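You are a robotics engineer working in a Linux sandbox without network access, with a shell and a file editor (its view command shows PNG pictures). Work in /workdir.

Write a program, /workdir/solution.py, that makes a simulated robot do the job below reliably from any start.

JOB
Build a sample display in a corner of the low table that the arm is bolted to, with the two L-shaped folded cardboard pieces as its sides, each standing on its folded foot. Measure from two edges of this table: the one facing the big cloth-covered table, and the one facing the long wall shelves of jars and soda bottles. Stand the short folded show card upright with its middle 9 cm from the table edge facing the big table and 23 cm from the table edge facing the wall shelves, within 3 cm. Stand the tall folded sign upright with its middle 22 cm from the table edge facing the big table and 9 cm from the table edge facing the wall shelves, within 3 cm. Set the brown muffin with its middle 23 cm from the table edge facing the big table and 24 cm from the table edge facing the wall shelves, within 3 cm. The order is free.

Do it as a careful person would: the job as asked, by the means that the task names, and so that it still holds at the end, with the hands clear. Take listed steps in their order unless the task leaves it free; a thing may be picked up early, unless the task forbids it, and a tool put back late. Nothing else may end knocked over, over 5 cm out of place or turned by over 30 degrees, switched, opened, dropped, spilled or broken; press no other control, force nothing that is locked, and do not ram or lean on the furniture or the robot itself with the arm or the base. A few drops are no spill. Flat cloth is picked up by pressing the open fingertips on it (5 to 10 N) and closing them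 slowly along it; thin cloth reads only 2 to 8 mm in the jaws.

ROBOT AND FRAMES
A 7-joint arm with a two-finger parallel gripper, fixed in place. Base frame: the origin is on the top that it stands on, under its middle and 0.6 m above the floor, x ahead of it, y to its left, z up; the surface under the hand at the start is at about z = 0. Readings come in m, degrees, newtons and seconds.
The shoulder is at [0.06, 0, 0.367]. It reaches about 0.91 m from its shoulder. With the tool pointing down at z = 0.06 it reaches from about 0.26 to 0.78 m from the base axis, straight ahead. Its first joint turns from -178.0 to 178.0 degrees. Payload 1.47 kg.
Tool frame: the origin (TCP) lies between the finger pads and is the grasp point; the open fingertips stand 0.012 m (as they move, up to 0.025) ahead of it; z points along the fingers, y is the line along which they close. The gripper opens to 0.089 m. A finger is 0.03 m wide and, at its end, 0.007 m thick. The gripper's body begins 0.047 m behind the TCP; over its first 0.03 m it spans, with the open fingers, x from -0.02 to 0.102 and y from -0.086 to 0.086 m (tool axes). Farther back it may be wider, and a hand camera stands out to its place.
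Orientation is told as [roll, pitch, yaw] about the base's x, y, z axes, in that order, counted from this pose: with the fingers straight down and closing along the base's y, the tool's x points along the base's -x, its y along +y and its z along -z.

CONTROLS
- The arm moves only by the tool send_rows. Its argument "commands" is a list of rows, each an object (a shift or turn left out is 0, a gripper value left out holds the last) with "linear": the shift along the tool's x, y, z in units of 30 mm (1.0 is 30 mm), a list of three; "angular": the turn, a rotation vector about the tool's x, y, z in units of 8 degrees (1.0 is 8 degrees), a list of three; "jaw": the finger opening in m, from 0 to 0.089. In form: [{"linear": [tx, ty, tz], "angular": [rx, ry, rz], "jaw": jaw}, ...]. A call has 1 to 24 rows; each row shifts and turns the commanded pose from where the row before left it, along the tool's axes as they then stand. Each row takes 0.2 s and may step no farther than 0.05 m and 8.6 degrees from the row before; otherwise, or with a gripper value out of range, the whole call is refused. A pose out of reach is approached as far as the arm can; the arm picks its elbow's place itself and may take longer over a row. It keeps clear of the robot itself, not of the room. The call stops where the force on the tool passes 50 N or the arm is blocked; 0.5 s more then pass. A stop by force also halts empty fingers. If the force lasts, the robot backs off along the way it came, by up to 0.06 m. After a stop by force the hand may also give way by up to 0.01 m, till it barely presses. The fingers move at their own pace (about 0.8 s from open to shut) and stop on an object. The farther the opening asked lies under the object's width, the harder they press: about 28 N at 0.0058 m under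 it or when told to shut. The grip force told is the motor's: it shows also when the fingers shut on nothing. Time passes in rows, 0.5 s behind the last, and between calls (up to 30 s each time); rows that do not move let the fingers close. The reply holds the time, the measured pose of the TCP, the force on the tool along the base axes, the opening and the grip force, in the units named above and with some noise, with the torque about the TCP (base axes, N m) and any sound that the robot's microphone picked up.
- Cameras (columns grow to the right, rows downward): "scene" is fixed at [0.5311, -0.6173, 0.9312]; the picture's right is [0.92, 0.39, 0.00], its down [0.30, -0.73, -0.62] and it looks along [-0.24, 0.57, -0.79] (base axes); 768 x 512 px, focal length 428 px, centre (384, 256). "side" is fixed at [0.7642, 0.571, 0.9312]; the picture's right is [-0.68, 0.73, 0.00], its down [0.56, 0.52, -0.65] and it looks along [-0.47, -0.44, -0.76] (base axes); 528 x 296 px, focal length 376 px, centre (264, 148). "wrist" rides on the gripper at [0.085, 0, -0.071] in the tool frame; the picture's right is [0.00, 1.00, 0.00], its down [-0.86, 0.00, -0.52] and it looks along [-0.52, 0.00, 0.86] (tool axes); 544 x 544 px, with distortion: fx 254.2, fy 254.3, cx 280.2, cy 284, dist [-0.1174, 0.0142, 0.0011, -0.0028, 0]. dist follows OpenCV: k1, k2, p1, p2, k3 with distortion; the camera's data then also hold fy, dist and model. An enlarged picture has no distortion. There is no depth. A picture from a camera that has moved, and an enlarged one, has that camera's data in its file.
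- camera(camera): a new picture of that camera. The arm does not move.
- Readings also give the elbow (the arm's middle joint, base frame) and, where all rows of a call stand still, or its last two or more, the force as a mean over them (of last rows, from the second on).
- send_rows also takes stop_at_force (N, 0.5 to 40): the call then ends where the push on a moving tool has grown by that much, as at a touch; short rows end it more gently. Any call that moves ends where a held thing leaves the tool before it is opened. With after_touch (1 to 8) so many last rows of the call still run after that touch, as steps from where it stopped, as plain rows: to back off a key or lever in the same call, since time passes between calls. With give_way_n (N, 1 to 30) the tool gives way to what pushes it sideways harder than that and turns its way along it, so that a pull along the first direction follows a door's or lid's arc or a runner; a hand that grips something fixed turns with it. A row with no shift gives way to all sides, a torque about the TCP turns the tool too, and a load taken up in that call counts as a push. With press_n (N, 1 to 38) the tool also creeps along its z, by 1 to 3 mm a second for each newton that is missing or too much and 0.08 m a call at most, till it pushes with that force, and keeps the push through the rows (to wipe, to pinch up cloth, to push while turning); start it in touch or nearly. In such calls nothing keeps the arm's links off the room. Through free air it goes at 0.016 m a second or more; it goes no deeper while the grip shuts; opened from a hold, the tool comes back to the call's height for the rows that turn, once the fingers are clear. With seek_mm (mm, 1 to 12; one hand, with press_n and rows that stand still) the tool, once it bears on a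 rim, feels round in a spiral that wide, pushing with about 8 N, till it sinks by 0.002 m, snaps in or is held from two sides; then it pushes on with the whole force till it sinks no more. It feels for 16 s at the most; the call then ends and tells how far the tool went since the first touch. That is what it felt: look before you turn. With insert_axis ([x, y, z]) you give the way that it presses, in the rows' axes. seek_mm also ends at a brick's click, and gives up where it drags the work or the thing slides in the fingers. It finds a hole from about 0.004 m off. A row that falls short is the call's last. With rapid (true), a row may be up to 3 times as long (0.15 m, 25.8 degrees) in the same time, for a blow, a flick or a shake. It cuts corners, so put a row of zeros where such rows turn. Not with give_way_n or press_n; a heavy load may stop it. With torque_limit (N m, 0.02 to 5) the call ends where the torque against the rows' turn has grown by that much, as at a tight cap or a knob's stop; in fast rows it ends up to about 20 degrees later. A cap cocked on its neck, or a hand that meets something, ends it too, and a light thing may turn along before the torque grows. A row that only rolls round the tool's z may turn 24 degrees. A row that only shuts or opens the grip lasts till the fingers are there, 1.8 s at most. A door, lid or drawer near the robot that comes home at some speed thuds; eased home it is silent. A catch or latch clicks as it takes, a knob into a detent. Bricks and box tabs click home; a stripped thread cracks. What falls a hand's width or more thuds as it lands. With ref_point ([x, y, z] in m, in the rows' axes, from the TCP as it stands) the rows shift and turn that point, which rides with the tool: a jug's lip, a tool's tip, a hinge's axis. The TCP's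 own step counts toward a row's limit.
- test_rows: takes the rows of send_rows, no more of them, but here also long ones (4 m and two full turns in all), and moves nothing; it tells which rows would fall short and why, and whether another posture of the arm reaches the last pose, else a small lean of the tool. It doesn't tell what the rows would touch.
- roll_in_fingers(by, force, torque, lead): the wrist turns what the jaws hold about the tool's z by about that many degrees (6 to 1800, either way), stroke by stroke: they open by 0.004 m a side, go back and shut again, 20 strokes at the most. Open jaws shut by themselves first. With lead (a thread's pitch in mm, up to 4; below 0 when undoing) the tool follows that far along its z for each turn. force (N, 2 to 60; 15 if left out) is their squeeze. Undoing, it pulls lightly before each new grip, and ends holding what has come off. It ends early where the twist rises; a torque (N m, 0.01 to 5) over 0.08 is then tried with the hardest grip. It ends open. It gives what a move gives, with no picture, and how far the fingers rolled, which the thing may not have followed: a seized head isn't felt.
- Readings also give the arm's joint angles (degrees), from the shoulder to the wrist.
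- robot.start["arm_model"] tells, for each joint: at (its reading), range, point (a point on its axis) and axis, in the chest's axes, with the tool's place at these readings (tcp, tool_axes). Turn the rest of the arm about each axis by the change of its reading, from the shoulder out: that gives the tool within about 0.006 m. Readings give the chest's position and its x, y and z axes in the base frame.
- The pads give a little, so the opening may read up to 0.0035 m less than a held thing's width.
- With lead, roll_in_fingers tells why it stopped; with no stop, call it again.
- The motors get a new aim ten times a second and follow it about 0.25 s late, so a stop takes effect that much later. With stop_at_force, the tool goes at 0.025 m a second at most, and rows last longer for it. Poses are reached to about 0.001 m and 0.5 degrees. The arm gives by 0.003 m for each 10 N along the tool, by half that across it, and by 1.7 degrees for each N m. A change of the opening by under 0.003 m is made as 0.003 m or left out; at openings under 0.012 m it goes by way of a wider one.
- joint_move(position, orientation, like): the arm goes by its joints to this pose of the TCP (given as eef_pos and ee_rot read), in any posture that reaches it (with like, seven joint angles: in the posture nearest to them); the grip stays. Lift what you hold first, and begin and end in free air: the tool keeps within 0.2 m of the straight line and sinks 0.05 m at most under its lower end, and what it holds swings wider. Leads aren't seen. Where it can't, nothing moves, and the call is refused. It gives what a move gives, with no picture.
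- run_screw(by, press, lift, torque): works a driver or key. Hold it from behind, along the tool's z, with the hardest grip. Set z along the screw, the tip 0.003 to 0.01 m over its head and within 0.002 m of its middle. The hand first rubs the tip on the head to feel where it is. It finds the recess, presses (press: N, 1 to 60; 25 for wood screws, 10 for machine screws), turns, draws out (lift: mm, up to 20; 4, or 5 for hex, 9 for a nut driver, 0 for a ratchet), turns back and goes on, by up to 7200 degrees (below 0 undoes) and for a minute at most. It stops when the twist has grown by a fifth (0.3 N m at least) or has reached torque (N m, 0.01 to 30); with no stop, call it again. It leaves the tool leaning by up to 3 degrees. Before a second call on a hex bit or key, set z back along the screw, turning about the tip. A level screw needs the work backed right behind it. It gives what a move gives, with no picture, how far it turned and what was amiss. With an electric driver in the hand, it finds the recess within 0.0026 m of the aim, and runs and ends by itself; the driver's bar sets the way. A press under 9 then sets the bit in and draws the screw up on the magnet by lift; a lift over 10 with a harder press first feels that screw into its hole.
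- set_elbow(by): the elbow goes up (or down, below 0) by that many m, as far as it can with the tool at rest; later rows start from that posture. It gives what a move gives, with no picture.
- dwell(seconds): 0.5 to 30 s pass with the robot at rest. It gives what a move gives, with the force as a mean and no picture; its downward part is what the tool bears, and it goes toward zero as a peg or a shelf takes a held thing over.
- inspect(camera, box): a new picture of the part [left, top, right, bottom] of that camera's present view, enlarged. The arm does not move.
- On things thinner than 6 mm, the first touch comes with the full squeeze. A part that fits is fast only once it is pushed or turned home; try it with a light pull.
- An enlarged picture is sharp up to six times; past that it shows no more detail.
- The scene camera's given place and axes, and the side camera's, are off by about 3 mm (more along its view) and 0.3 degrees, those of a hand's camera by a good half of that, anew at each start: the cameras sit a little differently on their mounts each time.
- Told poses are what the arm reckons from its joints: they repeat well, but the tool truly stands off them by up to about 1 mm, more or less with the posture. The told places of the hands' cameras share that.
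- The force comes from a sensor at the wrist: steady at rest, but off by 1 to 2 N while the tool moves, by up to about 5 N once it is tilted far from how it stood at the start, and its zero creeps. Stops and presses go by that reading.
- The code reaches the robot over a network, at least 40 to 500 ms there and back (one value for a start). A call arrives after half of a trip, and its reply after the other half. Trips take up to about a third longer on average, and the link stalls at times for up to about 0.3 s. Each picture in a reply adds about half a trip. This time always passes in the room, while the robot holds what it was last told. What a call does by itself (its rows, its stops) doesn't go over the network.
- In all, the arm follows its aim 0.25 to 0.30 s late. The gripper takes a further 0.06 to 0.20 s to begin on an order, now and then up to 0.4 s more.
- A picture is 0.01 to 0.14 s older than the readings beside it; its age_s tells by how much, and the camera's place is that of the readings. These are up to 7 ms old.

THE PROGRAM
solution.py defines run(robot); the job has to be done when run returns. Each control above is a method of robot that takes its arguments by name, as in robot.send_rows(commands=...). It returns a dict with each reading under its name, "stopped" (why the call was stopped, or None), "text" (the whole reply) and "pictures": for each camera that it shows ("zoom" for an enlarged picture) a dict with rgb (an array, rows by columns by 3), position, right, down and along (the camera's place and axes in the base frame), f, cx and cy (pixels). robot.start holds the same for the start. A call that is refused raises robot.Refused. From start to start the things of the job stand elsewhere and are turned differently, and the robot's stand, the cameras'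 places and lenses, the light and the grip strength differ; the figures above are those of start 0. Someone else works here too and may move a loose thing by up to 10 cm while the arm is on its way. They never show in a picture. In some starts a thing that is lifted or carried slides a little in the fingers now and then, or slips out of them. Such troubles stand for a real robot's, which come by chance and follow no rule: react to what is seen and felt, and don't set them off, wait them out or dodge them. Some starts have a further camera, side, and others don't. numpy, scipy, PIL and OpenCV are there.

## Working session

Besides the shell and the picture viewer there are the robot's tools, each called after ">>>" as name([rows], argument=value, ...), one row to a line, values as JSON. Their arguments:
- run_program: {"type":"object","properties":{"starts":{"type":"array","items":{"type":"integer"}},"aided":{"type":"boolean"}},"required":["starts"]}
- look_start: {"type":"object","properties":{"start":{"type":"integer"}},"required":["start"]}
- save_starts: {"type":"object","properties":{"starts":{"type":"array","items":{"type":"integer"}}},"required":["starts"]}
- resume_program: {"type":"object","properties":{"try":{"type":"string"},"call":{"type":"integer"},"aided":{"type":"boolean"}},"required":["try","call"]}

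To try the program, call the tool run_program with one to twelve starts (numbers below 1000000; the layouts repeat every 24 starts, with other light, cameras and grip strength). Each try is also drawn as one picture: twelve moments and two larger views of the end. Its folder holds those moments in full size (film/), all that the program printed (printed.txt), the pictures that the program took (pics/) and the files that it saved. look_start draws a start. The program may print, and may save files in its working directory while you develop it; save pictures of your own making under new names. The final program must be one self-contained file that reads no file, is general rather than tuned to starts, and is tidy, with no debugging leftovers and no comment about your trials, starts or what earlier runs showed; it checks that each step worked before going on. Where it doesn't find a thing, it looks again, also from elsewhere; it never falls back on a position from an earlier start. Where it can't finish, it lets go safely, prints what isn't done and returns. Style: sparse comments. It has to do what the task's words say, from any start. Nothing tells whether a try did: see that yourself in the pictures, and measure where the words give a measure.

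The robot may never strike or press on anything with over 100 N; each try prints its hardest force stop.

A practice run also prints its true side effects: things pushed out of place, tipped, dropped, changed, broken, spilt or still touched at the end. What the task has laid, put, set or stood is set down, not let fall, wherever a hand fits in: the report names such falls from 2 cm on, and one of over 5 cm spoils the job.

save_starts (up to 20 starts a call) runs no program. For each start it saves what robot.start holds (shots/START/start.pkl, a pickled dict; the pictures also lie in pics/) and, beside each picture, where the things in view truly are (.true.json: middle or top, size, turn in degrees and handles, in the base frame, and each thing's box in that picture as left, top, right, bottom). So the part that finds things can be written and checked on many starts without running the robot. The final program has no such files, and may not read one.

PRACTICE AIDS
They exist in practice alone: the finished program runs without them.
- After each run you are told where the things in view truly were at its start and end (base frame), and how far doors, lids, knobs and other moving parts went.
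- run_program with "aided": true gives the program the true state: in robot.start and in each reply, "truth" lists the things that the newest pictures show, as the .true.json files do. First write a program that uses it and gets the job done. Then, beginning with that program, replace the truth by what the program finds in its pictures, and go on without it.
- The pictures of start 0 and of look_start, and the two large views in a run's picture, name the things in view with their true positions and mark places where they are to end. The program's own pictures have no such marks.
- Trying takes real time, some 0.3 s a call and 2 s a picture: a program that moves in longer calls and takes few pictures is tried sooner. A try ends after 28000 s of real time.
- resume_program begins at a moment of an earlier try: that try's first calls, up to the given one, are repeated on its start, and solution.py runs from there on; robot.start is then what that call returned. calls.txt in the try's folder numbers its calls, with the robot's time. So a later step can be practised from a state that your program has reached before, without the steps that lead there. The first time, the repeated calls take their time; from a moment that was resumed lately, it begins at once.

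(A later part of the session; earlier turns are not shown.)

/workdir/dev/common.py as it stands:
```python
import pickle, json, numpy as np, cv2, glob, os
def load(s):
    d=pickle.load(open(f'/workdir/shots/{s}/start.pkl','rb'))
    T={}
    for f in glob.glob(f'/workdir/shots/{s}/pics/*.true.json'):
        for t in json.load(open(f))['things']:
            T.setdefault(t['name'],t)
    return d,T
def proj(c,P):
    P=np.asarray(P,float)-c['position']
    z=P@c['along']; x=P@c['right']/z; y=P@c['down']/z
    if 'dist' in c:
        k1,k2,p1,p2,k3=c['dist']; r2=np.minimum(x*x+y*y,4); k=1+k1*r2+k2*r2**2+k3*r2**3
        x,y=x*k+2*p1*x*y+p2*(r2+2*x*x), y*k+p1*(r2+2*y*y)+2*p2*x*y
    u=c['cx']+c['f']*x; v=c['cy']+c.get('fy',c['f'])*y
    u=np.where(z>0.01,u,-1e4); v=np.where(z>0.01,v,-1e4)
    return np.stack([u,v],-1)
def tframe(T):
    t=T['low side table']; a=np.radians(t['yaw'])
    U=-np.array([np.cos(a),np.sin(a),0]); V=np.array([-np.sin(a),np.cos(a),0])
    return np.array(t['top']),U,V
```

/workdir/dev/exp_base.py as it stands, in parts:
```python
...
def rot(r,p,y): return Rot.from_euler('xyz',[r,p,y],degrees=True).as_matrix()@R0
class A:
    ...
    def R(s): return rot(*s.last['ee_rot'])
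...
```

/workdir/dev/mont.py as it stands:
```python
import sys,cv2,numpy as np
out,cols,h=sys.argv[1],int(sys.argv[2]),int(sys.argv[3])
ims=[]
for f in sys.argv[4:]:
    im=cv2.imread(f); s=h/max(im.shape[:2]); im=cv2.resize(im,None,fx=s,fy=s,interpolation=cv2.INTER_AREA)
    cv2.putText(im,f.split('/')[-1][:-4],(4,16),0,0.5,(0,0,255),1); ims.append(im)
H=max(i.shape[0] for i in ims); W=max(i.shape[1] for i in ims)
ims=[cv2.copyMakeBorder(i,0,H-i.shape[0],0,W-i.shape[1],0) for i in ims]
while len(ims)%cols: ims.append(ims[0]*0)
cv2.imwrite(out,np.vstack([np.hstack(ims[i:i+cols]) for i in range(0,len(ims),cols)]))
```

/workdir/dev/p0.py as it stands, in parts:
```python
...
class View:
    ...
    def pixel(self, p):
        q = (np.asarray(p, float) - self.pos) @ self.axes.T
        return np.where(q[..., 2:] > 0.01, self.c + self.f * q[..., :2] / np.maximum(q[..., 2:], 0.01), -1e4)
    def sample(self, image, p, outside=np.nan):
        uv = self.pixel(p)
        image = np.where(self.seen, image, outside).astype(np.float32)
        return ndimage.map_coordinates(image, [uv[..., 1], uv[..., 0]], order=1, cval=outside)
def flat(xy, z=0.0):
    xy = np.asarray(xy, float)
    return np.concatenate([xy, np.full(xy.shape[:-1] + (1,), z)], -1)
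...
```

View /workdir/dev/m.png

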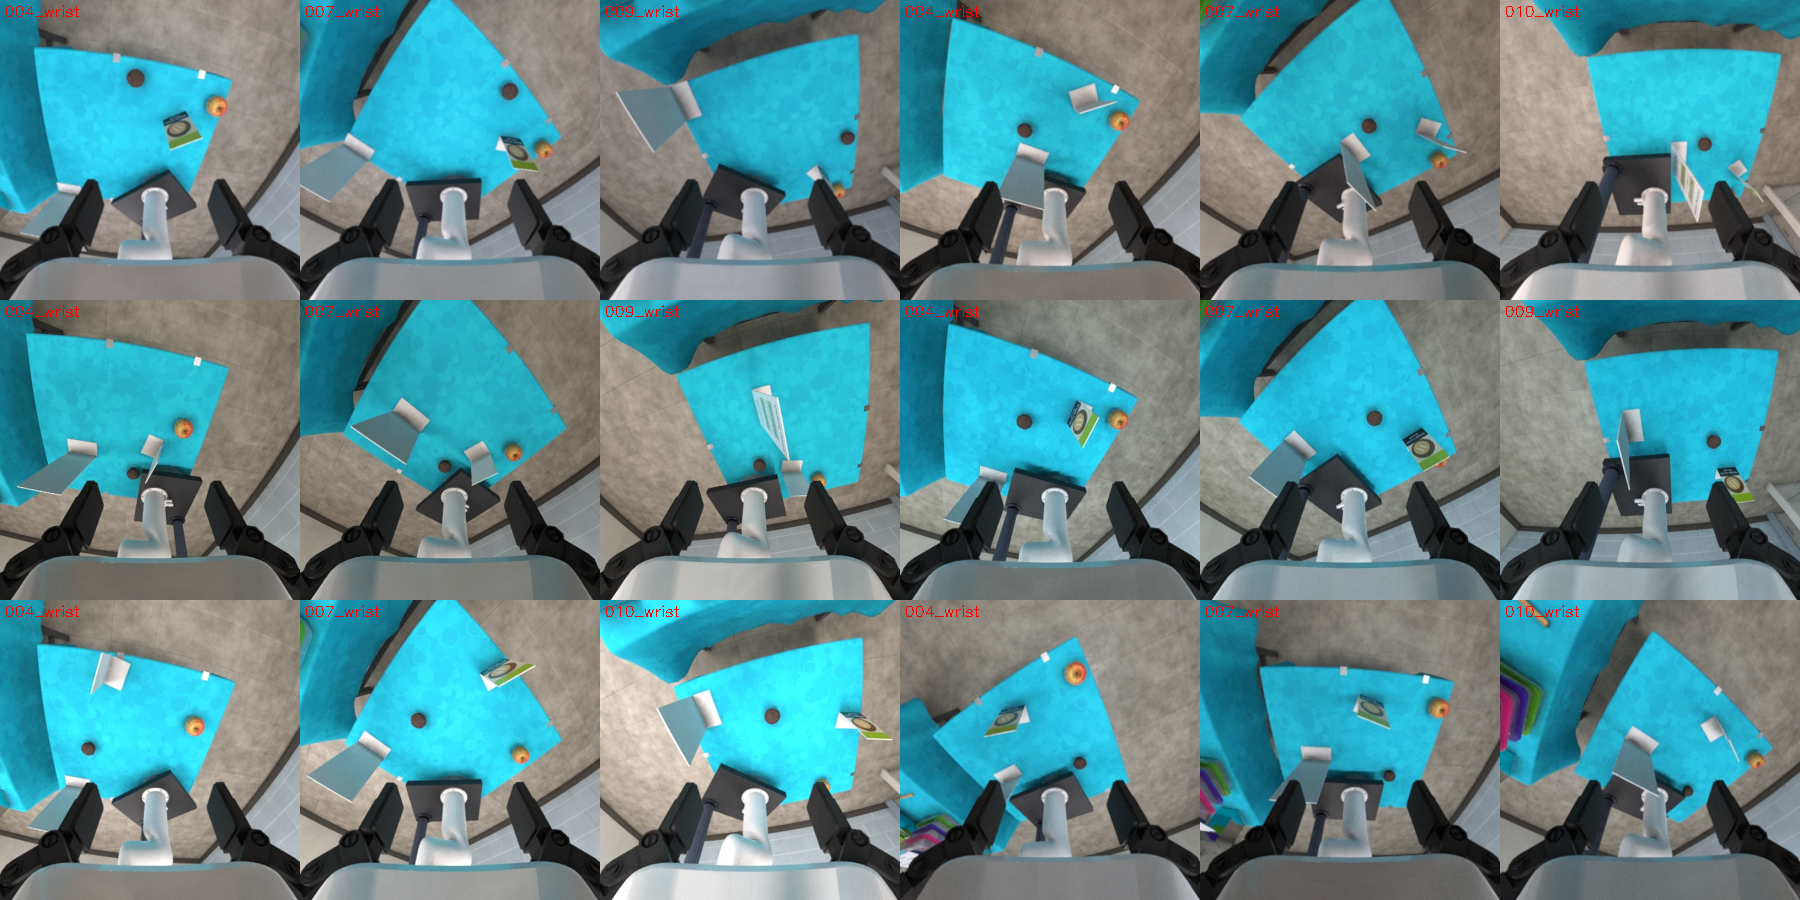

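```bash
cd /workdir/dev; cat > calib.py <<'E'
from common import *; from p0 import *
from scipy.optimize import minimize
S=[0,1,7,8,9,10,14,17,19,21,22,23]
D={s:pickle.load(open(f'../runs/005_start{s}/survey.pkl','rb')) for s in S}
def grad(v,sg=1.2):
    g=cv2.GaussianBlur(v.rgb.astype(np.float32),(0,0),sg)
    return np.sqrt((cv2.Sobel(g,-1,1,0)**2+cv2.Sobel(g,-1,0,1)**2).sum(2))**.5
VV={s:[(View(p),n) for r,(n,p) in D[s][0][3:]] for s in S}
G={s:[grad(v) for v,n in VV[s]] for s in S}
def edges(P,E): return np.concatenate([np.linspace(P[a],P[b],25) for a,b in E])
def sc(s,pts):
    t=0
    for (v,n),g in zip(VV[s],G[s]):
        uv=v.pixel(pts); t+=ndimage.map_coordinates(g,[uv[:,1],uv[:,0]],order=1).mean()
    return t
for name,x0 in [('bread show card',[.05,-.0355,.0355,0,.198]),('class sign',[.07,-.0355,.0355,0.01,.307])]:
    def f(x):
        w,y0,y1,yt,H=x; t=0
        for s in S:
            T=D[s][1][name]; a=np.radians(T['yaw']); R=np.array([[np.cos(a),-np.sin(a),0],[np.sin(a),np.cos(a),0],[0,0,1]])
            P=np.array([[-w,y1,.0015],[w,y1,.0015],[w,y0,.0015],[-w,y0,.0015],[w,yt,H],[-w,yt,H]])@R.T+[*T['centre'][:2],0]
            t+=sc(s,edges(P,[(0,1),(1,2),(3,0),(2,4),(4,5),(5,3)]))
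        return -t
    for yt in (-0.01,0,0.01,0.02):
        x0[3]=yt; r=minimize(f,x0,method='Nelder-Mead',options=dict(initial_simplex=np.vstack([x0,x0+np.eye(5)*.003]),xatol=1e-4)); print(name,r.x.round(4),round(r.fun),np.degrees(np.arctan2(r.x[3]-r.x[1],r.x[4])).round(1))
def f(x):
    a,b,c,d,z,z0=x; P=np.array([[a,c,z],[b,c,z],[b,d,z],[a,d,z],[b,c,z0],[b,d,z0]])
    return -sum(sc(s,edges(P,[(0,1),(1,2),(2,3),(3,0),(4,5)])) for s in S)
res=[]
rng=np.random.default_rng(0)
for k in range(14):
    x0=np.array([-.12,.13,-.14,.14,.1,.07])+rng.normal(0,.012,6); r=minimize(f,x0,method='Nelder-Mead',options=dict(initial_simplex=np.vstack([x0,x0+np.eye(6)*.01]),xatol=1e-3,fatol=1)); res.append((round(r.fun),r.x.round(3).tolist()))
print(*sorted(res)[:5],sep='\n')
E
python3 calib.py
```

```text
bread show card [ 0.05   -0.0323  0.0357 -0.0018  0.1982] -1031 8.7
bread show card [ 0.05   -0.0323  0.0357 -0.0018  0.1982] -1031 8.7
bread show card [ 0.05   -0.0323  0.0357 -0.0018  0.1982] -1031 8.7
bread show card [ 0.05   -0.0323  0.0357 -0.0018  0.1982] -1031 8.7
class sign [ 0.0702 -0.0343  0.0348  0.0202  0.3052] -986 10.1
class sign [ 0.0702 -0.0344  0.0348  0.0203  0.3053] -986 10.1
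class sign [ 0.0702 -0.0344  0.0348  0.0203  0.3053] -986 10.1
class sign [ 0.0702 -0.0344  0.0348  0.0203  0.3052] -986 10.1
(-734, [-0.147, 0.145, -0.142, 0.227, 0.086, 0.079])
(-727, [-0.135, 0.113, -0.131, 0.057, 0.102, 0.071])
(-709, [-0.138, 0.138, -0.131, 0.125, 0.1, 0.068])
(-709, [-0.138, 0.138, -0.13, 0.14, 0.1, 0.069])
(-709, [-0.136, 0.139, -0.13, 0.142, 0.101, 0.069])
```

```bash
cd /workdir/dev; cat > calib2.py <<'E'
from common import *; from p0 import *
V=[]
for s in range(40):
    d,T=load(s); V+=[View(d['pictures'][n]) for n in ('scene','side')]
g=np.arange(-0.3,0.3,0.001); ims=[]
for z in (0.1,0.069):
    grid=flat(np.stack(np.meshgrid(g,g),-1),z)
    im=np.stack([np.nanmedian([v.sample(v.rgb[...,k],grid) for v in V],0) for k in range(3)],-1)
    im=np.ascontiguousarray((255*(np.nan_to_num(im)/255)**.7).astype(np.uint8))
    for k in range(0,600,50):
        cv2.line(im,(k,0),(k,600),(255,255,0),1) if k%100==0 else 0; cv2.line(im,(0,k),(600,k),(255,255,0),1) if k%100==0 else 0
    ims.append(im)
cv2.imwrite('m.png',np.hstack(ims)[:,:,::-1])
E
python3 calib2.py 2>/dev/null
```

```text
(no output)
```

View /workdir/dev/m.png

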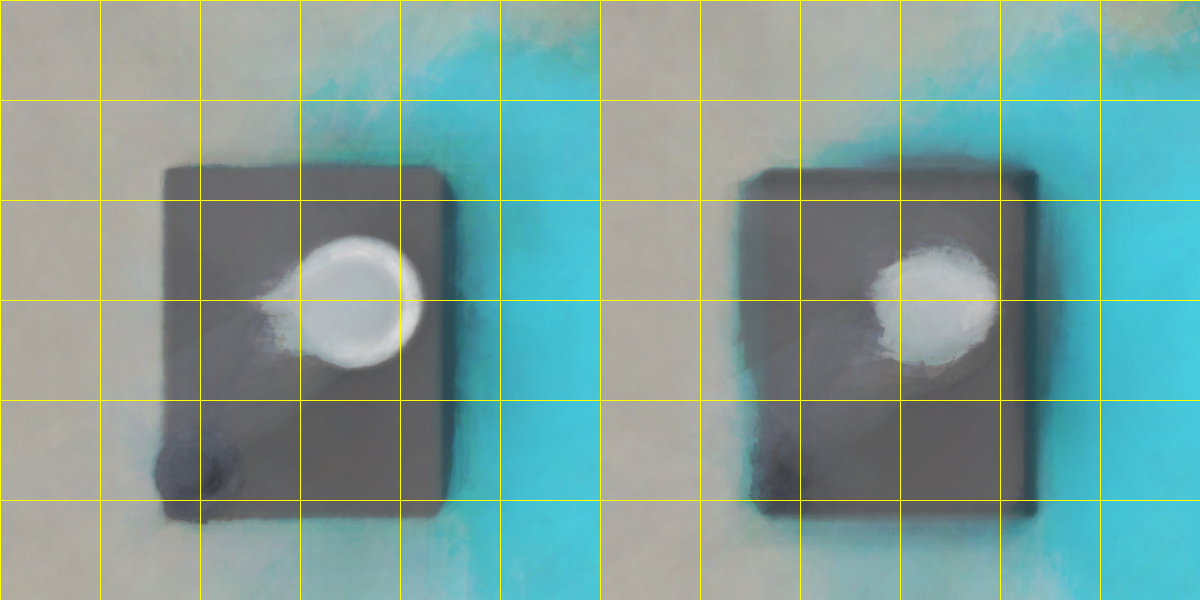

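```bash
cd /workdir/dev; cat > calib3.py <<'E'
from common import *; from p0 import *
from exp_base import rot
L=[]
for s in range(40):
    d,T=load(s)
    for n in ('scene','side'):
        v=View(d['pictures'][n]); p=np.array(d['eef_pos']); R=rot(*d['ee_rot']); dd=R.T@(p+[0,0,.08]-v.pos); dist=np.linalg.norm(dd); dd/=dist
        uv=v.pixel(p+[0,0,0.2]); L.append((dd,v,p,R,s,uv[1]>0,v.f/dist))
ims=[]
for ax,o in ((1,0),(0,1)):
    for dd,v,p,R,s,ok,res in sorted([l for l in L if l[5]],key=lambda l:-abs(l[0][ax])+abs(l[0][o])*1.5)[:4]:
        a,z=np.meshgrid(np.arange(-.15,.15,.00075),np.arange(-.3,.05,.00075)); P=np.zeros(a.shape+(3,)); P[...,o]=a; P[...,2]=z
        im=np.stack([v.sample(v.rgb[...,k],P@R.T+p,0) for k in range(3)],-1); im=np.ascontiguousarray((255*(im/255)**.7).astype(np.uint8))
        for k in range(0,7): cv2.line(im,(int(k*66.67),0),(int(k*66.67),500),(255,255,0),1); cv2.line(im,(0,int(k*66.67)),(400,int(k*66.67)),(255,255,0),1)
        cv2.putText(im,f'{s} {dd.round(2)}',(4,16),0,.5,(255,0,0),1); ims.append(im)
cv2.imwrite('m.png',np.vstack([np.hstack(ims[:4]),np.hstack(ims[4:])])[:,:,::-1])
E
python3 calib3.py 2>/dev/null
```

```text
(no output)
```

View /workdir/dev/m.png

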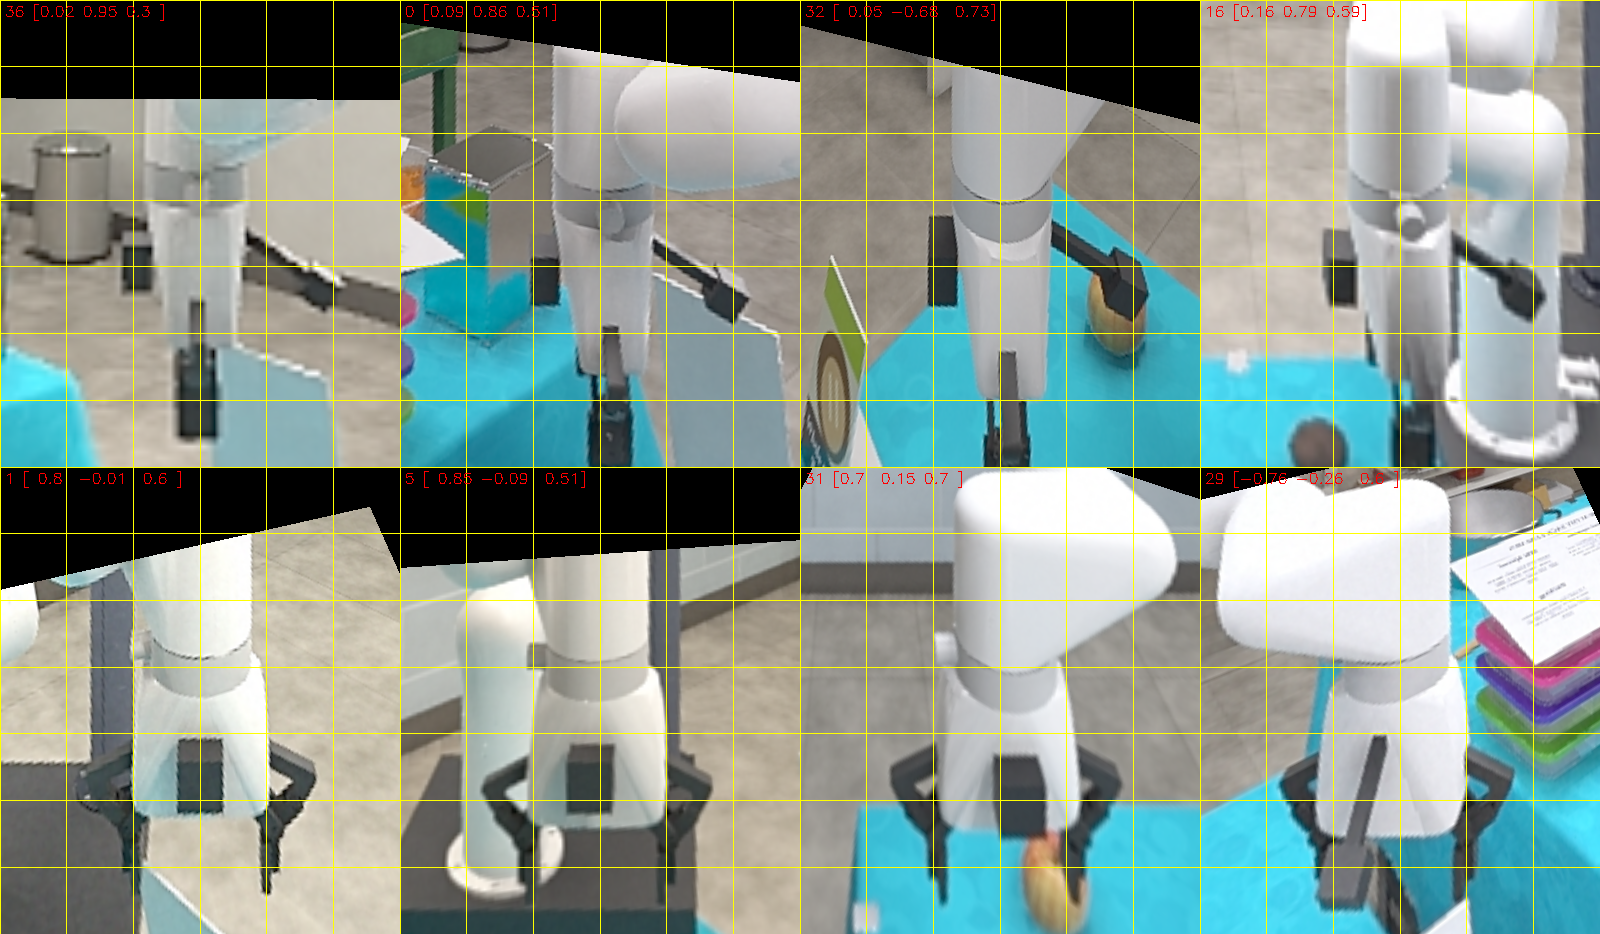

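```bash
cd /workdir/dev; cat > a_head.py <<'E'
"""Build the sample display: show card, sign and muffin in one corner of the low table."""
import itertools
from dataclasses import dataclass

import cv2
import numpy as np
from scipy import ndimage, sparse
from scipy.sparse.csgraph import dijkstra
from scipy.spatial import cKDTree
from scipy.spatial.transform import Rotation

# Distances from the edge facing the big table and from the edge facing the wall shelves.
GOALS = {"sign": (0.22, 0.09), "card": (0.09, 0.23), "muffin": (0.23, 0.24)}
TABLE_SIZE = 0.73
FOOT, BOARD, LEAN = 0.071, 0.003, np.radians(10)
OPEN = 0.089
SHOULDER = np.array([0.06, 0.0, 0.367])
PLATE = ((-0.138, 0.138), (-0.135, 0.218), (0.069, 0.1))
POLE = (-0.1, 0.17)
DOWN = np.diag([-1.0, 1.0, -1.0, 1.0])


class Trouble(Exception):
    """A step did not work; look again and plan anew."""


# ---------------------------------------------------------------- geometry

def unit(angle):
    return np.stack([np.cos(angle), np.sin(angle)], -1)


def wrap(angle):
    return (angle + np.pi) % (2 * np.pi) - np.pi


def at_height(xy, z=0.0):
    xy = np.asarray(xy, float)
    return np.concatenate([xy, np.full(xy.shape[:-1] + (1,), z)], -1)


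def frame(place=(0, 0, 0), yaw=0.0, pitch=0.0, roll=0.0):
    m = np.eye(4)
    m[:3, :3] = Rotation.from_euler("xyz", [roll, pitch, yaw]).as_matrix()
    m[:len(place), 3] = place
    return m


def moved(m, points):
    return points @ m[:3, :3].T + m[:3, 3]


def heading(m):
    return np.arctan2(m[1, 0], m[0, 0])


def box(xs, ys, zs):
    return np.array(list(itertools.product(xs, ys, zs)), float)


def rings(profile, n=16):
    return np.vstack([at_height(r * unit(np.arange(n) * 2 * np.pi / n), z) for r, z in profile])


def chain(a, b, radius, n):
    return np.column_stack([np.linspace(a, b, n), np.full(n, radius)])


@dataclass
class Shape:
    """A thing in its own frame: origin under its middle, z up, a folded foot toward +y."""
    parts: list
    points: np.ndarray
    height: float
    width: float
    edges: np.ndarray = None

    @property
    def folded(self):
        return self.edges is not None


def folded_shape(width, height):
    x, y = width / 2, FOOT / 2
    fold, tip = np.array([0, BOARD / 2 - y, BOARD / 2]), np.array([0, y, BOARD / 2])
    top = np.array([0, fold[1] + height * np.tan(LEAN), height])
    foot = box((-x, x), (-y, y), (0, BOARD))
    panel = np.vstack([end + box((-x, x), (-BOARD / 2, BOARD / 2), (0,)) for end in (fold, top)])
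    spine = np.vstack([np.linspace(tip, fold, 5)[:-1], np.linspace(fold, top, int(height / 0.018))])
    points = np.vstack([spine + [s, 0, 0] for s in np.linspace(-x, x, int(width / 0.016))])
    side = np.array([x, 0, 0])
    edges = [(p - side, p + side) for p in (tip, fold, top)]
    edges += [(fold + s, p + s) for p in (tip, top) for s in (side, -side)]
    return Shape([foot, panel], points, height, width, np.array(edges))


def round_shape(*profiles):
    parts = [rings(p) for p in profiles]
    points = np.vstack([rings(p, 10) for p in profiles])
    return Shape(parts, points, points[:, 2].max(), 2 * points[:, 0].max())


SHAPES = {
    "sign": folded_shape(0.14, 0.306),
    "card": folded_shape(0.10, 0.198),
    "muffin": round_shape([(0.02, 0), (0.026, 0.028)], [(0.0305, 0.029), (0.027, 0.04), (0.014, 0.048)]),
    "apple": round_shape([(0.018, 0), (0.034, 0.018), (0.039, 0.04), (0.033, 0.06), (0.018, 0.069)]),
}


def hand_balls(jaw):
    """Balls (x, y, z, radius) that cover the hand, in the tool frame."""
    balls = [chain((0, 0, -0.12), (0, 0, -0.25), 0.046, 4),
             chain((0.092, 0, -0.082), (0.092, 0, -0.082), 0.025, 1),
             chain((0.068, 0, -0.102), (0.045, 0, -0.118), 0.012, 2),
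             chain((-0.046, 0, -0.092), (-0.046, 0, -0.112), 0.022, 2)]
    for s in (-1, 1):
        pad, knuckle = s * (jaw / 2 + 0.005), s * (0.04 + 0.37 * jaw)
        balls += [chain((x, pad, 0.012), (x, pad, -0.02), 0.009, 3) for x in (-0.008, 0.008)]
        balls += [chain((0, pad + s * 0.007, -0.035), (0, knuckle, -0.068), 0.017, 3),
                  chain((0, s * 0.027, -0.073), (0, s * 0.022, -0.11), 0.031, 2)]
    return np.vstack(balls)


def tool_pose(reading):
    roll, pitch, yaw = np.radians(reading["ee_rot"])
    return frame(reading["eef_pos"], yaw, pitch, roll) @ DOWN


STAND_BALLS = np.vstack([chain((*SHOULDER[:2], 0.13), SHOULDER, 0.065, 7),
                         chain((*POLE, 0.12), (*POLE, 1.0), 0.045, 25)])


E
cat > b_see.py <<'E'
# ---------------------------------------------------------------- pictures

class View:
    """One picture, undistorted, with what its pixels say about cloth and things."""

    def __init__(self, name, picture, reading):
        rgb = np.ascontiguousarray(picture["rgb"][..., :3])
        self.position = np.array(picture["position"], float)
        self.axes = np.array([picture["right"], picture["down"], picture["along"]], float)
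        self.f = float(picture["f"])
        self.centre = np.array([picture["cx"], picture["cy"]], float) - 0.5
        self.seen = np.ones(rgb.shape[:2], bool)
        if picture.get("dist") is not None:
            rgb = self._undistort(rgb, picture)
        self.rgb = cv2.GaussianBlur(rgb.astype(np.float32), (0, 0), 0.7)
        red, green, blue = cv2.split(self.rgb)
        self.teal = np.clip(np.minimum(green, blue) - red, 0, None)
        self.tint = self.teal / (np.minimum(green, blue) + 8)
        self.robot = self._robot_mask(name, reading)
        self.evidence = {}

    def _undistort(self, rgb, picture, grow=1.3):
        def lens(fy):
            return np.array([[self.f, 0, self.centre[0]], [0, fy, self.centre[1]], [0, 0, 1]])
        h, w = rgb.shape[:2]
        old = lens(picture.get("fy", self.f))
        self.centre = self.centre * grow
        mx, my = cv2.initUndistortRectifyMap(old, np.array(picture["dist"], float), None, lens(self.f),
                                             (int(w * grow), int(h * grow)), cv2.CV_32F)
        self.seen = (mx > 1) & (mx < w - 2) & (my > 1) & (my < h - 2)
        return cv2.remap(rgb, mx, my, cv2.INTER_LINEAR, borderMode=cv2.BORDER_REPLICATE)

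    def _robot_mask(self, name, reading):
        tool, jaw = tool_pose(reading), reading["gripper_width"]
        parts = [box(*PLATE), rings([(0.125, 0), (0.125, PLATE[2][0])])]
        balls = STAND_BALLS
        if name == "wrist":
            self.seen &= ~self.cover([moved(tool, box((-0.024, 0.024), (-0.055, 0.055), (-0.08, -0.045)))])
            for s in (-1, 1):
                reach = 0.027 - 0.013 * (jaw / OPEN) ** 2
                pad = box((-0.017, 0.017), (s * (jaw / 2 - 0.001), s * (jaw / 2 + 0.013)), (reach, -0.04))
                link = box((-0.017, 0.017), (s * jaw / 2, s * (jaw / 2 + 0.024)), (-0.015,))
                link = np.vstack([link, box((-0.015, 0.015), (s * 0.01, s * 0.09), (-0.055, -0.075))])
                parts += [moved(tool, pad), moved(tool, link)]
        else:
            hand, elbow = hand_balls(jaw), np.array(reading["elbow"])
            hand[:, :3] = moved(tool, hand[:, :3])
            wrist = moved(tool, np.array([0, 0, -0.25]))
            balls = np.vstack([balls, hand, chain(SHOULDER, elbow, 0.11, 6), chain(elbow, wrist, 0.11, 8)])
        mask = self.cover(parts).astype(np.uint8)
        for ball in balls:
            depth = (ball[:3] - self.position) @ self.axes[2]
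            if depth > 2 * ball[3]:
                u, v = self.pixel(ball[:3])
                cv2.circle(mask, (int(u), int(v)), int(1.1 * self.f * ball[3] / depth), 1, -1)
        return cv2.dilate(mask, np.ones((5, 5), np.uint8)) > 0

    def pixel(self, points):
        q = (points - self.position) @ self.axes.T
        return np.clip(self.centre + self.f * q[..., :2] / np.maximum(q[..., 2:], 0.003), -2e4, 2e4)

    def sample(self, image, points, outside=0.0):
        uv = self.pixel(points).astype(np.float32)
        rows = uv.reshape(-1, uv.shape[-2], 2)
        values = cv2.remap(image, rows, None, cv2.INTER_LINEAR, borderValue=(outside,) * 4)
        return values.reshape(uv.shape[:-1] + image.shape[2:])

    def where_seen(self, image):
        return np.where(self.seen & ~self.robot, image, np.nan).astype(np.float32)

    def outline(self, parts):
        """The pixels that convex parts cover, as a window of the picture and a mask in it."""
        corners = [self.pixel(p) for p in parts]
        size = self.seen.shape[::-1]
        low = np.clip(np.vstack(corners).min(0), 0, size).astype(int)
        high = np.clip(np.vstack(corners).max(0) + 2, 0, size).astype(int)
        mask = np.zeros((high - low)[::-1], np.uint8)
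        if mask.size:
            for c in corners:
                cv2.fillConvexPoly(mask, cv2.convexHull(np.round((c - low) * 8).astype(np.int32)), 1, shift=3)
        return np.s_[low[1]:high[1], low[0]:high[0]], mask.view(bool)

    def cover(self, parts):
        window, mask = self.outline(parts)
        full = np.zeros_like(self.seen)
        full[window] = mask
        return full

    def read(self, table):
        """Rate each pixel for each kind of thing: -1 on bare cloth, +1 where it stands out from it."""
        self.on_table = table.cover(self) & self.seen & ~self.robot
        cloth = self.on_table & (self.tint > 0.45)
        if cloth.sum() < 500:
            cloth = self.tint >= np.percentile(self.tint, 98)
        tint, light = np.median(self.tint[cloth]), np.median(self.rgb[cloth].max(1))
        red, green, blue = cv2.split(self.rgb / light)
        bright = np.maximum(np.maximum(red, green), blue)
        self.cloth = ramp(self.tint / tint, 0.62, 0.86) * ramp(bright, 0.25, 0.4) * self.seen
        other = (1 - self.cloth) * np.where(self.on_table, 1.0, 0.0)
        brown = ramp(bright, 0.62, 0.48) * ramp(self.tint / tint, 0.55, 0.35)
        warm = ramp((red - blue) / (red + 0.05), 0.15, 0.35) * ramp(red, 0.3, 0.45)
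        clear = self.seen & ~self.robot
        self.evidence = {"sign": other - self.cloth, "card": other - self.cloth,
                         "muffin": brown * self.on_table - np.maximum(self.cloth, 0.5 * (1 - brown) * clear),
                         "apple": warm * clear - self.cloth}
        self.evidence = {name: e.astype(np.float32) for name, e in self.evidence.items()}
        self.clear = clear.astype(np.float32)
        self.light = light
        return self


def ramp(x, zero, one):
    return np.clip((x - zero) / (one - zero), 0, 1)


# ---------------------------------------------------------------- the table

@dataclass
class Table:
    """Side 0 faces the big table; seen from above, the shelves are a quarter turn clockwise, at side 1."""
    yaw: float
    reach: np.ndarray

    @property
    def normals(self):
        return unit(self.yaw - np.arange(4) * np.pi / 2)

    @property
    def centre(self):
        return (self.reach[:2] - self.reach[2:]) / 2 @ self.normals[:2]

    def inset(self, xy):
        return self.reach - xy @ self.normals.T

    def point(self, from_big_table, from_shelves):
        return (self.reach[:2] - [from_big_table, from_shelves]) @ self.normals[:2]

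    def cover(self, view):
        v, u = np.indices(view.seen.shape)
        rays = np.stack([(u - view.centre[0]) / view.f, (v - view.centre[1]) / view.f, np.ones(u.shape)], -1)
        rays = rays @ view.axes
        hits = view.position[:2] + rays[..., :2] * view.position[2] / np.maximum(-rays[..., 2:], 1e-6)
        return self.inset(hits).min(-1) > 0.006


def rough_table(views):
    """The square that best fits the outline of the bright cloth."""
    cell, half, n = 0.01, int(TABLE_SIZE / 0.02), 100
    ticks = np.arange(-n, n + 1) * cell
    grid = at_height(np.stack(np.meshgrid(ticks, ticks), -1))
    maps = np.array([v.sample(v.where_seen(v.teal / (np.percentile(v.teal, 95) + 1)), grid, np.nan) for v in views])
    count = np.maximum(np.isfinite(maps).sum(0), 1)
    gy, gx = (np.clip(np.nan_to_num(np.gradient(maps, axis=k)), -0.2, 0.2).sum(0) / np.sqrt(count) for k in (1, 2))
    cloth = np.nansum(np.minimum(maps, 0.7), 0) / count
    fits = []
    for yaw in np.radians(np.arange(0, 90, 1.5)):
        turn = cv2.getRotationMatrix2D((n, n), np.degrees(yaw), 1)
        (c, s), side = unit(yaw), 2 * half + 1
        fill, du, dv = (cv2.warpAffine(m, turn, cloth.shape) for m in (cloth, gx * c + gy * s, gy * c - gx * s))
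        score = cv2.blur(fill, (side, side))
        for step, axis in ((cv2.blur(du, (1, side)), 1), (cv2.blur(dv, (side, 1)), 0)):
            for sign in (1, -1):
                edge = ndimage.maximum_filter1d(np.sqrt(np.clip(sign * step, 0, None)), 3, axis)
                score += np.roll(edge, sign * half, axis)
        score = score[n - half:n + half, n - half:n + half]
        j, i = np.unravel_index(score.argmax(), score.shape)
        fits.append((score[j, i], yaw, (i - half) * cell, (j - half) * cell))
    _, yaw, u, v = max(fits)
    return Table(yaw, np.array([u, -v, -u, v]) + TABLE_SIZE / 2)


def find_table(views):
    """Measure the four edges and tell which one faces the big table; None if that is not clear."""
    rough = rough_table(views)
    middle, half = rough.centre, TABLE_SIZE / 2
    along, across = np.linspace(-0.33, 0.33, 67), np.arange(-0.04, 0.0405, 0.001)
    teal = [v.where_seen(v.teal / (np.percentile(v.teal, 95) + 1)) for v in views]

    def strip(normal, depths):
        return at_height(middle + depths[:, None, None] * normal + along[:, None] * [-normal[1], normal[0]])

    fits = []
    for yaw in rough.yaw + np.radians(np.arange(-2.5, 2.6, 0.25)):
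        drops = []
        for normal in Table(yaw, rough.reach).normals:
            values = np.array([v.sample(t, strip(normal, half + across), np.nan) for v, t in zip(views, teal)])
            drops.append(np.clip(np.nan_to_num(values[:, :-6] - values[:, 6:]), -0.3, 0.3).mean((0, 2)))
        fits.append((np.max(drops, 1).sum(), yaw, np.max(drops, 1), across[3:-3][np.argmax(drops, 1)]))
    _, yaw, strength, offsets = max(fits, key=lambda fit: fit[0])
    normals = Table(yaw, rough.reach).normals
    reach = normals @ middle + half + offsets
    beyond = []
    for normal in normals:
        points = strip(normal, np.linspace(0.55, 0.75, 8))
        values = np.array([v.sample(v.where_seen(v.tint > 0.5), points, np.nan) for v in views])
        beyond.append(np.nansum(values) / (np.isfinite(values).sum() + 100))
    first, second = np.argsort(beyond)[::-1][:2]
    size_error = np.abs(reach[:2] + reach[2:] - TABLE_SIZE).max()
    if beyond[first] < 0.1 + 2 * beyond[second] or np.roll(strength, -first)[:2].min() < 0.01 or size_error > 0.03:
        return None
    return Table(yaw - first * np.pi / 2, np.roll(reach, -first))


# ---------------------------------------------------------------- the things

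class Finder:
    """Fits one thing's outline to several views, leaving out pixels that other things account for."""

    def __init__(self, name, views, others):
        self.shape, self.views, self.evidence = SHAPES[name], views, []
        for view in views:
            evidence = view.evidence[name].copy()
            for other, pose in others.items():
                if other != name:
                    taken = view.cover([moved(pose, p) for p in SHAPES[other].parts])
                    taken = cv2.dilate(taken.astype(np.uint8), np.ones((5, 5), np.uint8)) > 0
                    evidence[taken] = -view.cloth[taken]
            self.evidence.append(evidence)

    def score(self, pose):
        """Roughly the area in square centimetres that speaks for this pose, summed over the views."""
        parts = [moved(pose, p) for p in self.shape.parts]
        total = 0.0
        for view, evidence in zip(self.views, self.evidence):
            window, mask = view.outline(parts)
            depth = (parts[0].mean(0) - view.position) @ view.axes[2]
            pixel_area = (100 * np.clip(depth, 0.05, 0.9) / view.f) ** 2
            total += evidence[window][mask].sum() * pixel_area
            if self.shape.folded:
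                total += 4 * self._edge_length(view, pose) * pixel_area
        return total

    def _edge_length(self, view, pose):
        """How many pixels of the piece's edges lie on a change of colour."""
        ends = view.pixel(moved(pose, self.shape.edges))
        run = ends[:, 1] - ends[:, 0]
        length = np.linalg.norm(run, axis=1) + 1e-6
        normal = (1.5 * run[:, ::-1] * [1, -1] / length[:, None])[:, None]
        line = ends[:, :1] + np.linspace(0.04, 0.96, 20)[:, None] * run[:, None]
        left, right = (cv2.remap(view.rgb, (line + s * normal).astype(np.float32), None, cv2.INTER_LINEAR)
                       for s in (1, -1))
        clear = cv2.remap(view.clear, line.astype(np.float32), None, cv2.INTER_NEAREST)
        change = np.tanh(np.abs(left - right).max(-1) / (0.25 * view.light))
        return ((change * clear).mean(1) * np.minimum(length, 500)).sum()

    def climb(self, pose_of, steps, rounds):
        """Pattern search over the parameters of pose_of, halving the steps in each round."""
        n = len(steps)
        moves = [m for m in itertools.product((0, 1, -1), repeat=n) if 0 < np.abs(m).sum() <= 2]
        x, best = np.zeros(n), self.score(pose_of(*np.zeros(n)))
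        for k in range(rounds):
            for _ in range(8):
                start = x
                for move in moves:
                    trial = x + np.multiply(move, steps) / 2 ** k
                    score = self.score(pose_of(*trial))
                    if score > best:
                        x, best = trial, score
                if x is start:
                    break
        return best, pose_of(*x)

    def refine(self, pose, step=0.004, rounds=4):
        steps = [step, step, 15 * step][:3 if self.shape.folded else 2]
        return self.climb(lambda x, y, turn=0.0: frame(pose[:2, 3]) @ frame((x, y), turn) @ frame(-pose[:2, 3]) @ pose,
                          steps, rounds)

    def search(self, table):
        """The best standing pose anywhere on the table."""
        cell, rise, pad = 0.006, 0.015, 16
        ticks = np.arange(-92 - pad, 93 + pad) * cell
        grid = table.centre + np.stack(np.meshgrid(ticks, ticks), -1)
        points = self.shape.points * [0.85, 0.95, 0.97]
        volume = np.array([sum(v.sample(e, at_height(grid, z)) for v, e in zip(self.views, self.evidence))
                           for z in np.arange(0, self.shape.height + rise, rise)])
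        n = len(ticks) - 2 * pad
        grid = grid[pad:-pad, pad:-pad]
        yaws = np.radians(np.arange(0, 360, 10)) if self.shape.folded else [0.0]
        votes = np.zeros((len(yaws), n, n), np.float32)
        for vote, yaw in zip(votes, yaws):
            cells = np.round(moved(frame(yaw=yaw), points) / [cell, cell, rise]).astype(int) + [pad, pad, 0]
            for i, j, k in cells:
                vote += volume[k, j:j + n, i:i + n] * (1 if k else 2)
        votes[:, table.inset(grid).min(-1) < 0] = -np.inf
        peaks = np.argwhere((votes == ndimage.maximum_filter(votes, 5, mode="wrap")) & np.isfinite(votes))
        peaks = peaks[np.argsort(-votes[tuple(peaks.T)])[:40]]
        poses = sorted((frame(grid[j, i], yaws[k]) for k, j, i in peaks), key=self.score, reverse=True)
        rough = [self.refine(pose, 0.008, 2) for pose in poses[:5]]
        return self.refine(max(rough, key=lambda fit: fit[0])[1], 0.002, 2)[1]

    def support(self, pose):
        """Per view, the shares of the outline that speak for the thing and that show bare cloth."""
        shares = []
        for view, evidence in zip(self.views, self.evidence):
            window, mask = view.outline([moved(pose, p) for p in self.shape.parts])
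            inner = cv2.erode(mask.astype(np.uint8), np.ones((3, 3), np.uint8)) > 0 if mask.size else mask
            size = inner.sum() + 60
            shares.append(((evidence[window][inner] > 0.5).sum() / size, view.cloth[window][inner].sum() / size))
        return np.array(shares).T


def find_things(views, table):
    """Poses of the things that the views clearly show standing on the table."""
    poses = {}
    for name in SHAPES:
        finder = Finder(name, views, poses)
        pose = finder.search(table)
        shown, bare = finder.support(pose)
        if (shown > 0.15).sum() >= 2 and np.sort(bare)[-2] < 0.12:
            poses[name] = pose
    return poses


E
cat a_head.py b_see.py > lib.py; cat > t_see.py <<'E'
import sys,time,pickle,glob
from lib import *
from common import tframe
N={'sign':'class sign','card':'bread show card','muffin':'muffin','apple':'apple'}
def draw(v,poses):
    im=np.ascontiguousarray(v.rgb.astype(np.uint8)); im[v.robot|~v.seen]//=2
    for n,p in poses.items():
        for part in SHAPES[n].parts: cv2.polylines(im,[cv2.convexHull(v.pixel(moved(p,part)).astype(np.int32))],True,(255,0,0),1)
    return im
if __name__=='__main__':
  for f in sorted(glob.glob('../runs/005_start*/survey.pkl')):
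    log,T=pickle.load(open(f,'rb')); t0=time.time()
    views=[View(n,p,r) for r,(n,p) in log]
    tab=find_table(views); C,U,V=tframe(T)
    out=f"{f.split('start')[1][:-11]:3} tab {1000*(tab.reach[0]-C@U-.37):.0f} {1000*(tab.reach[1]-C@V-.36):.0f} {np.degrees(wrap(tab.yaw-np.arctan2(U[1],U[0]))):.1f} g {1000*np.linalg.norm(tab.point(.2,.2)-(C+.17*U+.16*V)[:2]):.1f} |"
    vs=[views[i].read(tab) for i in ((3,5,6,7,8) if len(sys.argv)<2 else (3,5,6))]
    P=find_things(vs,tab)
    for n in N:
        t=T.get(N[n])
        if n not in P: out+=f' {n} MISSING'; continue
        sh,b=Finder(n,vs,P).support(P[n])
        out+=f" {n[:2]} "+(f"{1000*np.linalg.norm(P[n][:2,3]-t['centre'][:2]):.1f}" if t else '-')+(f" {np.degrees(wrap(heading(P[n])-np.radians(t['yaw']))):.1f}" if SHAPES[n].folded else '')+f" ({np.sort(sh)[-2]:.2f} {b.max():.2f})"
    print(out,f'{time.time()-t0:.1f}s')
    for k,v in enumerate(vs): cv2.imwrite(f"o_{f.split('start')[1][:-11]}_{k}.png",draw(v,P)[:,:,::-1])
E
python3 t_see.py
```

```text
0   tab 3 5 0.0 g 5.9 | si 0.9 0.2 (0.16 0.00) ca 1.0 -0.6 (0.93 0.04) mu 1.8 (0.90 0.02) ap - (0.87 0.00) 1.9s
1   tab 3 5 0.0 g 5.9 | si 1.8 -0.7 (0.63 0.00) ca 3.2 0.4 (0.93 0.04) mu 3.6 (0.82 0.04) ap - (0.83 0.02) 2.0sTraceback (most recent call last):
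  File "/workdir/dev/t_see.py", line 15, in <module>
    out=f"{f.split('start')[1][:-11]:3} tab {1000*(tab.reach[0]-C@U-.37):.0f} {1000*(tab.reach[1]-C@V-.36):.0f} {np.degrees(wrap(tab.yaw-np.arctan2(U[1],U[0]))):.1f} g {1000*np.linalg.norm(tab.point(.2,.2)-(C+.17*U+.16*V)[:2]):.1f} |"
                                                   ^^^^^^^^^
AttributeError: 'NoneType' object has no attribute 'reach'
```

```bash
cd /workdir/dev; sed 's/^    if beyond\[first\] < 0.1/    print(np.round(beyond,2),strength.round(3),(reach[:2]+reach[2:]).round(3),first)\n&/' lib.py > lib2.py; python3 -c "
from lib2 import *; import glob,pickle
for f in sorted(glob.glob('../runs/005_start*/survey.pkl')):
    log,T=pickle.load(open(f,'rb')); find_table([View(n,p,r) for r,(n,p) in log])
"
```

```text
[0.9 0.  0.  0. ] [0.187 0.252 0.124 0.061] [0.748 0.73 ] 0
[0.83 0.   0.   0.  ] [0.212 0.175 0.181 0.053] [0.747 0.728] 0
[0.   0.   0.   0.51] [0.158 0.067 0.058 0.191] [0.765 0.75 ] 3
[0.85 0.02 0.   0.  ] [0.108 0.257 0.089 0.103] [0.75  0.727] 0
[0.88 0.01 0.   0.  ] [0.203 0.193 0.144 0.136] [0.75  0.729] 0
[0.   0.   0.   0.34] [0.232 0.11  0.102 0.171] [0.731 0.744] 3
[0.03 0.   0.   0.91] [0.206 0.215 0.052 0.167] [0.725 0.749] 3
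[0.71 0.   0.   0.  ] [0.18  0.221 0.144 0.046] [0.749 0.729] 0
[0.02 0.   0.   0.73] [0.257 0.112 0.051 0.157] [0.734 0.751] 3
[0.9  0.03 0.   0.  ] [0.135 0.168 0.091 0.064] [0.747 0.725] 0
[0.93 0.   0.   0.  ] [0.171 0.225 0.149 0.045] [0.75  0.729] 0
[0.02 0.   0.   0.87] [0.21  0.084 0.108 0.129] [0.727 0.754] 3
```

```bash
cd /workdir/dev; python3 - <<'E'
s=open('b_see.py').read()
old=s[s.index("    size_error ="):s.index("# ---------------------------------------------------------------- the things")]
new='''    if beyond[first] < 0.1 + 2 * beyond[second] or np.roll(strength, -first)[:2].min() < 0.04:
        return None
    near = np.roll(reach, -first)[:2] - CLOTH_OVERHANG
    return Table(yaw - first * np.pi / 2, np.concatenate([near, TABLE_SIZE - near]))


'''
s=s.replace(old,new).replace("int(TABLE_SIZE / 0.02)","int(TABLE_SIZE.mean() / 0.02)").replace("+ TABLE_SIZE / 2)","+ TABLE_SIZE.mean() / 2)").replace("rough.centre, TABLE_SIZE / 2","rough.centre, TABLE_SIZE.mean() / 2")
s=s.replace('"""Measure the four edges and tell which one faces the big table; None if that is not clear."""','"""Measure the edges and tell which one faces the big table; None if that is not clear."""')
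open('b_see.py','w').write(s)
s=open('a_head.py').read().replace("TABLE_SIZE = 0.73\n","TABLE_SIZE = np.array([0.74, 0.72])\nCLOTH_OVERHANG = 0.004\n"); open('a_head.py','w').write(s)
E
cat a_head.py b_see.py > lib.py; python3 t_see.py w | cut -c1-150;  python3 t_see.py; python3 mont.py m.png 5 380 o_0_?.png o_17_?.png o_23_?.png
```

```text
0   tab -1 1 0.0 g 1.5 | sign MISSING ca 3.0 -0.6 (0.81 0.02) mu 1.2 (0.92 0.00) ap - (0.89 0.00) 1.4s
1   tab -1 1 0.0 g 1.5 | si 0.5 -0.2 (0.28 0.00) ca 2.5 -1.6 (0.72 0.01) mu 3.0 (0.83 0.00) ap - (0.82 0.00) 1.4s
10  tab 2 -2 0.0 g 2.8 | si 2.2 -0.9 (0.50 0.00) ca 1.0 1.4 (0.91 0.01) mu 1.4 (0.88 0.00) ap - (0.91 0.00) 1.4s
14  tab -1 -1 0.0 g 1.4 | si 2.5 -0.2 (0.85 0.00) ca 4.3 0.4 (0.88 0.05) mu 2.4 (0.79 0.00) ap 3.1 (0.82 0.00) 1.4s
17  tab -1 1 0.0 g 1.4 | si 1.4 0.0 (0.98 0.00) ca 2.2 -1.2 (0.85 0.00) mu 2.8 (0.80 0.01) ap - (0.86 0.00) 1.3s
19  tab 4 -2 -0.2 g 2.3 | si 1.4 0.0 (0.98 0.00) ca 1.0 1.7 (0.34 0.01) mu 3.2 (0.82 0.01) ap - (0.88 0.00) 1.3s
21  tab 2 2 0.0 g 2.8 | si 1.0 0.8 (0.44 0.00) ca 2.0 0.3 (0.93 0.04) mu 2.2 (0.75 0.01) ap - (0.85 0.00) 1.3s
22  tab -2 2 0.2 g 0.4 | si 5.4 -0.3 (0.16 0.00) ca 1.6 1.3 (0.67 0.00) mu 0.6 (0.86 0.00) ap - (0.81 0.00) 1.4s
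23  tab -2 3 0.0 g 3.6 | si 2.2 0.9 (0.37 0.00) ca 2.0 0.9 (0.77 0.04) mu 2.2 (0.84 0.01) ap 4.0 (0.21 0.00) 1.4s
7   tab -1 -0 0.3 g 1.9 | si 0.0 0.3 (0.15 0.00) ca 3.2 -0.0 (0.96 0.01) mu 3.2 (0.82 0.01) ap - (0.86 0.00) 1.4s
8   tab 0 0 0.2 g 2.4 | si 2.6 -0.2 (0.22 0.00) ca 2.8 -1.0 (0.64 0.02) mu 1.9 (0.87 0.01) ap - (0.83 0.00) 1.4s
9   tab 2 3 0.0 g 3.6 | si 1.4 -0.9 (0.58 0.00) ca 1.4 0.7 (0.95 0.00) mu 1.4 (0.78 0.00) ap - (0.76 0.00) 1.3s
0   tab -1 1 0.0 g 1.5 | sign MISSING ca 2.0 0.3 (0.95 0.03) mu 1.2 (0.92 0.04) ap - (0.88 0.00) 1.8s
1   tab -1 1 0.0 g 1.5 | si 0.5 -0.7 (0.62 0.00) ca 2.5 0.4 (0.93 0.04) mu 3.0 (0.82 0.02) ap - (0.83 0.01) 2.1s
10  tab 2 -2 0.0 g 2.8 | si 2.2 -1.7 (0.75 0.02) ca 0.0 1.4 (0.91 0.02) mu 1.4 (0.88 0.05) ap - (0.90 0.00) 1.7s
14  tab -1 -1 0.0 g 1.4 | si 2.5 -0.2 (0.85 0.00) ca 3.4 1.3 (0.93 0.04) mu 1.4 (0.80 0.07) ap 2.5 (0.82 0.00) 1.8s
17  tab -1 1 0.0 g 1.4 | si 1.0 0.0 (0.98 0.00) ca 2.0 -0.3 (0.88 0.02) mu 2.8 (0.80 0.01) ap - (0.88 0.00) 1.9s
19  tab 4 -2 -0.2 g 2.3 | si 0.0 -0.9 (0.99 0.01) ca 2.2 0.9 (0.39 0.04) mu 3.2 (0.82 0.03) ap - (0.85 0.00) 1.9s
21  tab 2 2 0.0 g 2.8 | si 1.0 0.0 (0.49 0.00) ca 0.0 -0.6 (0.97 0.05) mu 2.2 (0.78 0.02) ap - (0.86 0.01) 1.7s
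22  tab -2 2 0.2 g 0.4 | si 4.0 -0.7 (0.31 0.00) ca 2.2 2.2 (0.87 0.01) mu 2.0 (0.88 0.01) ap - (0.82 0.00) 1.9s
23  tab -2 3 0.0 g 3.6 | si 2.2 0.9 (0.61 0.00) ca 2.2 0.0 (0.94 0.06) mu 2.2 (0.84 0.03) ap 5.4 (0.87 0.00) 1.9s
7   tab -1 -0 0.3 g 1.9 | si 1.0 -0.6 (0.30 0.02) ca 2.2 -0.7 (0.97 0.08) mu 3.0 (0.82 0.13) ap - (0.86 0.07) 1.8s
8   tab 0 0 0.2 g 2.4 | si 2.1 0.2 (0.44 0.01) ca 2.1 -1.9 (0.93 0.02) mu 1.0 (0.87 0.03) ap - (0.83 0.01) 1.8s
9   tab 2 3 0.0 g 3.6 | si 1.4 -0.6 (0.57 0.00) ca 1.4 0.7 (0.95 0.08) mu 1.0 (0.82 0.03) ap - (0.86 0.00) 1.7s
```

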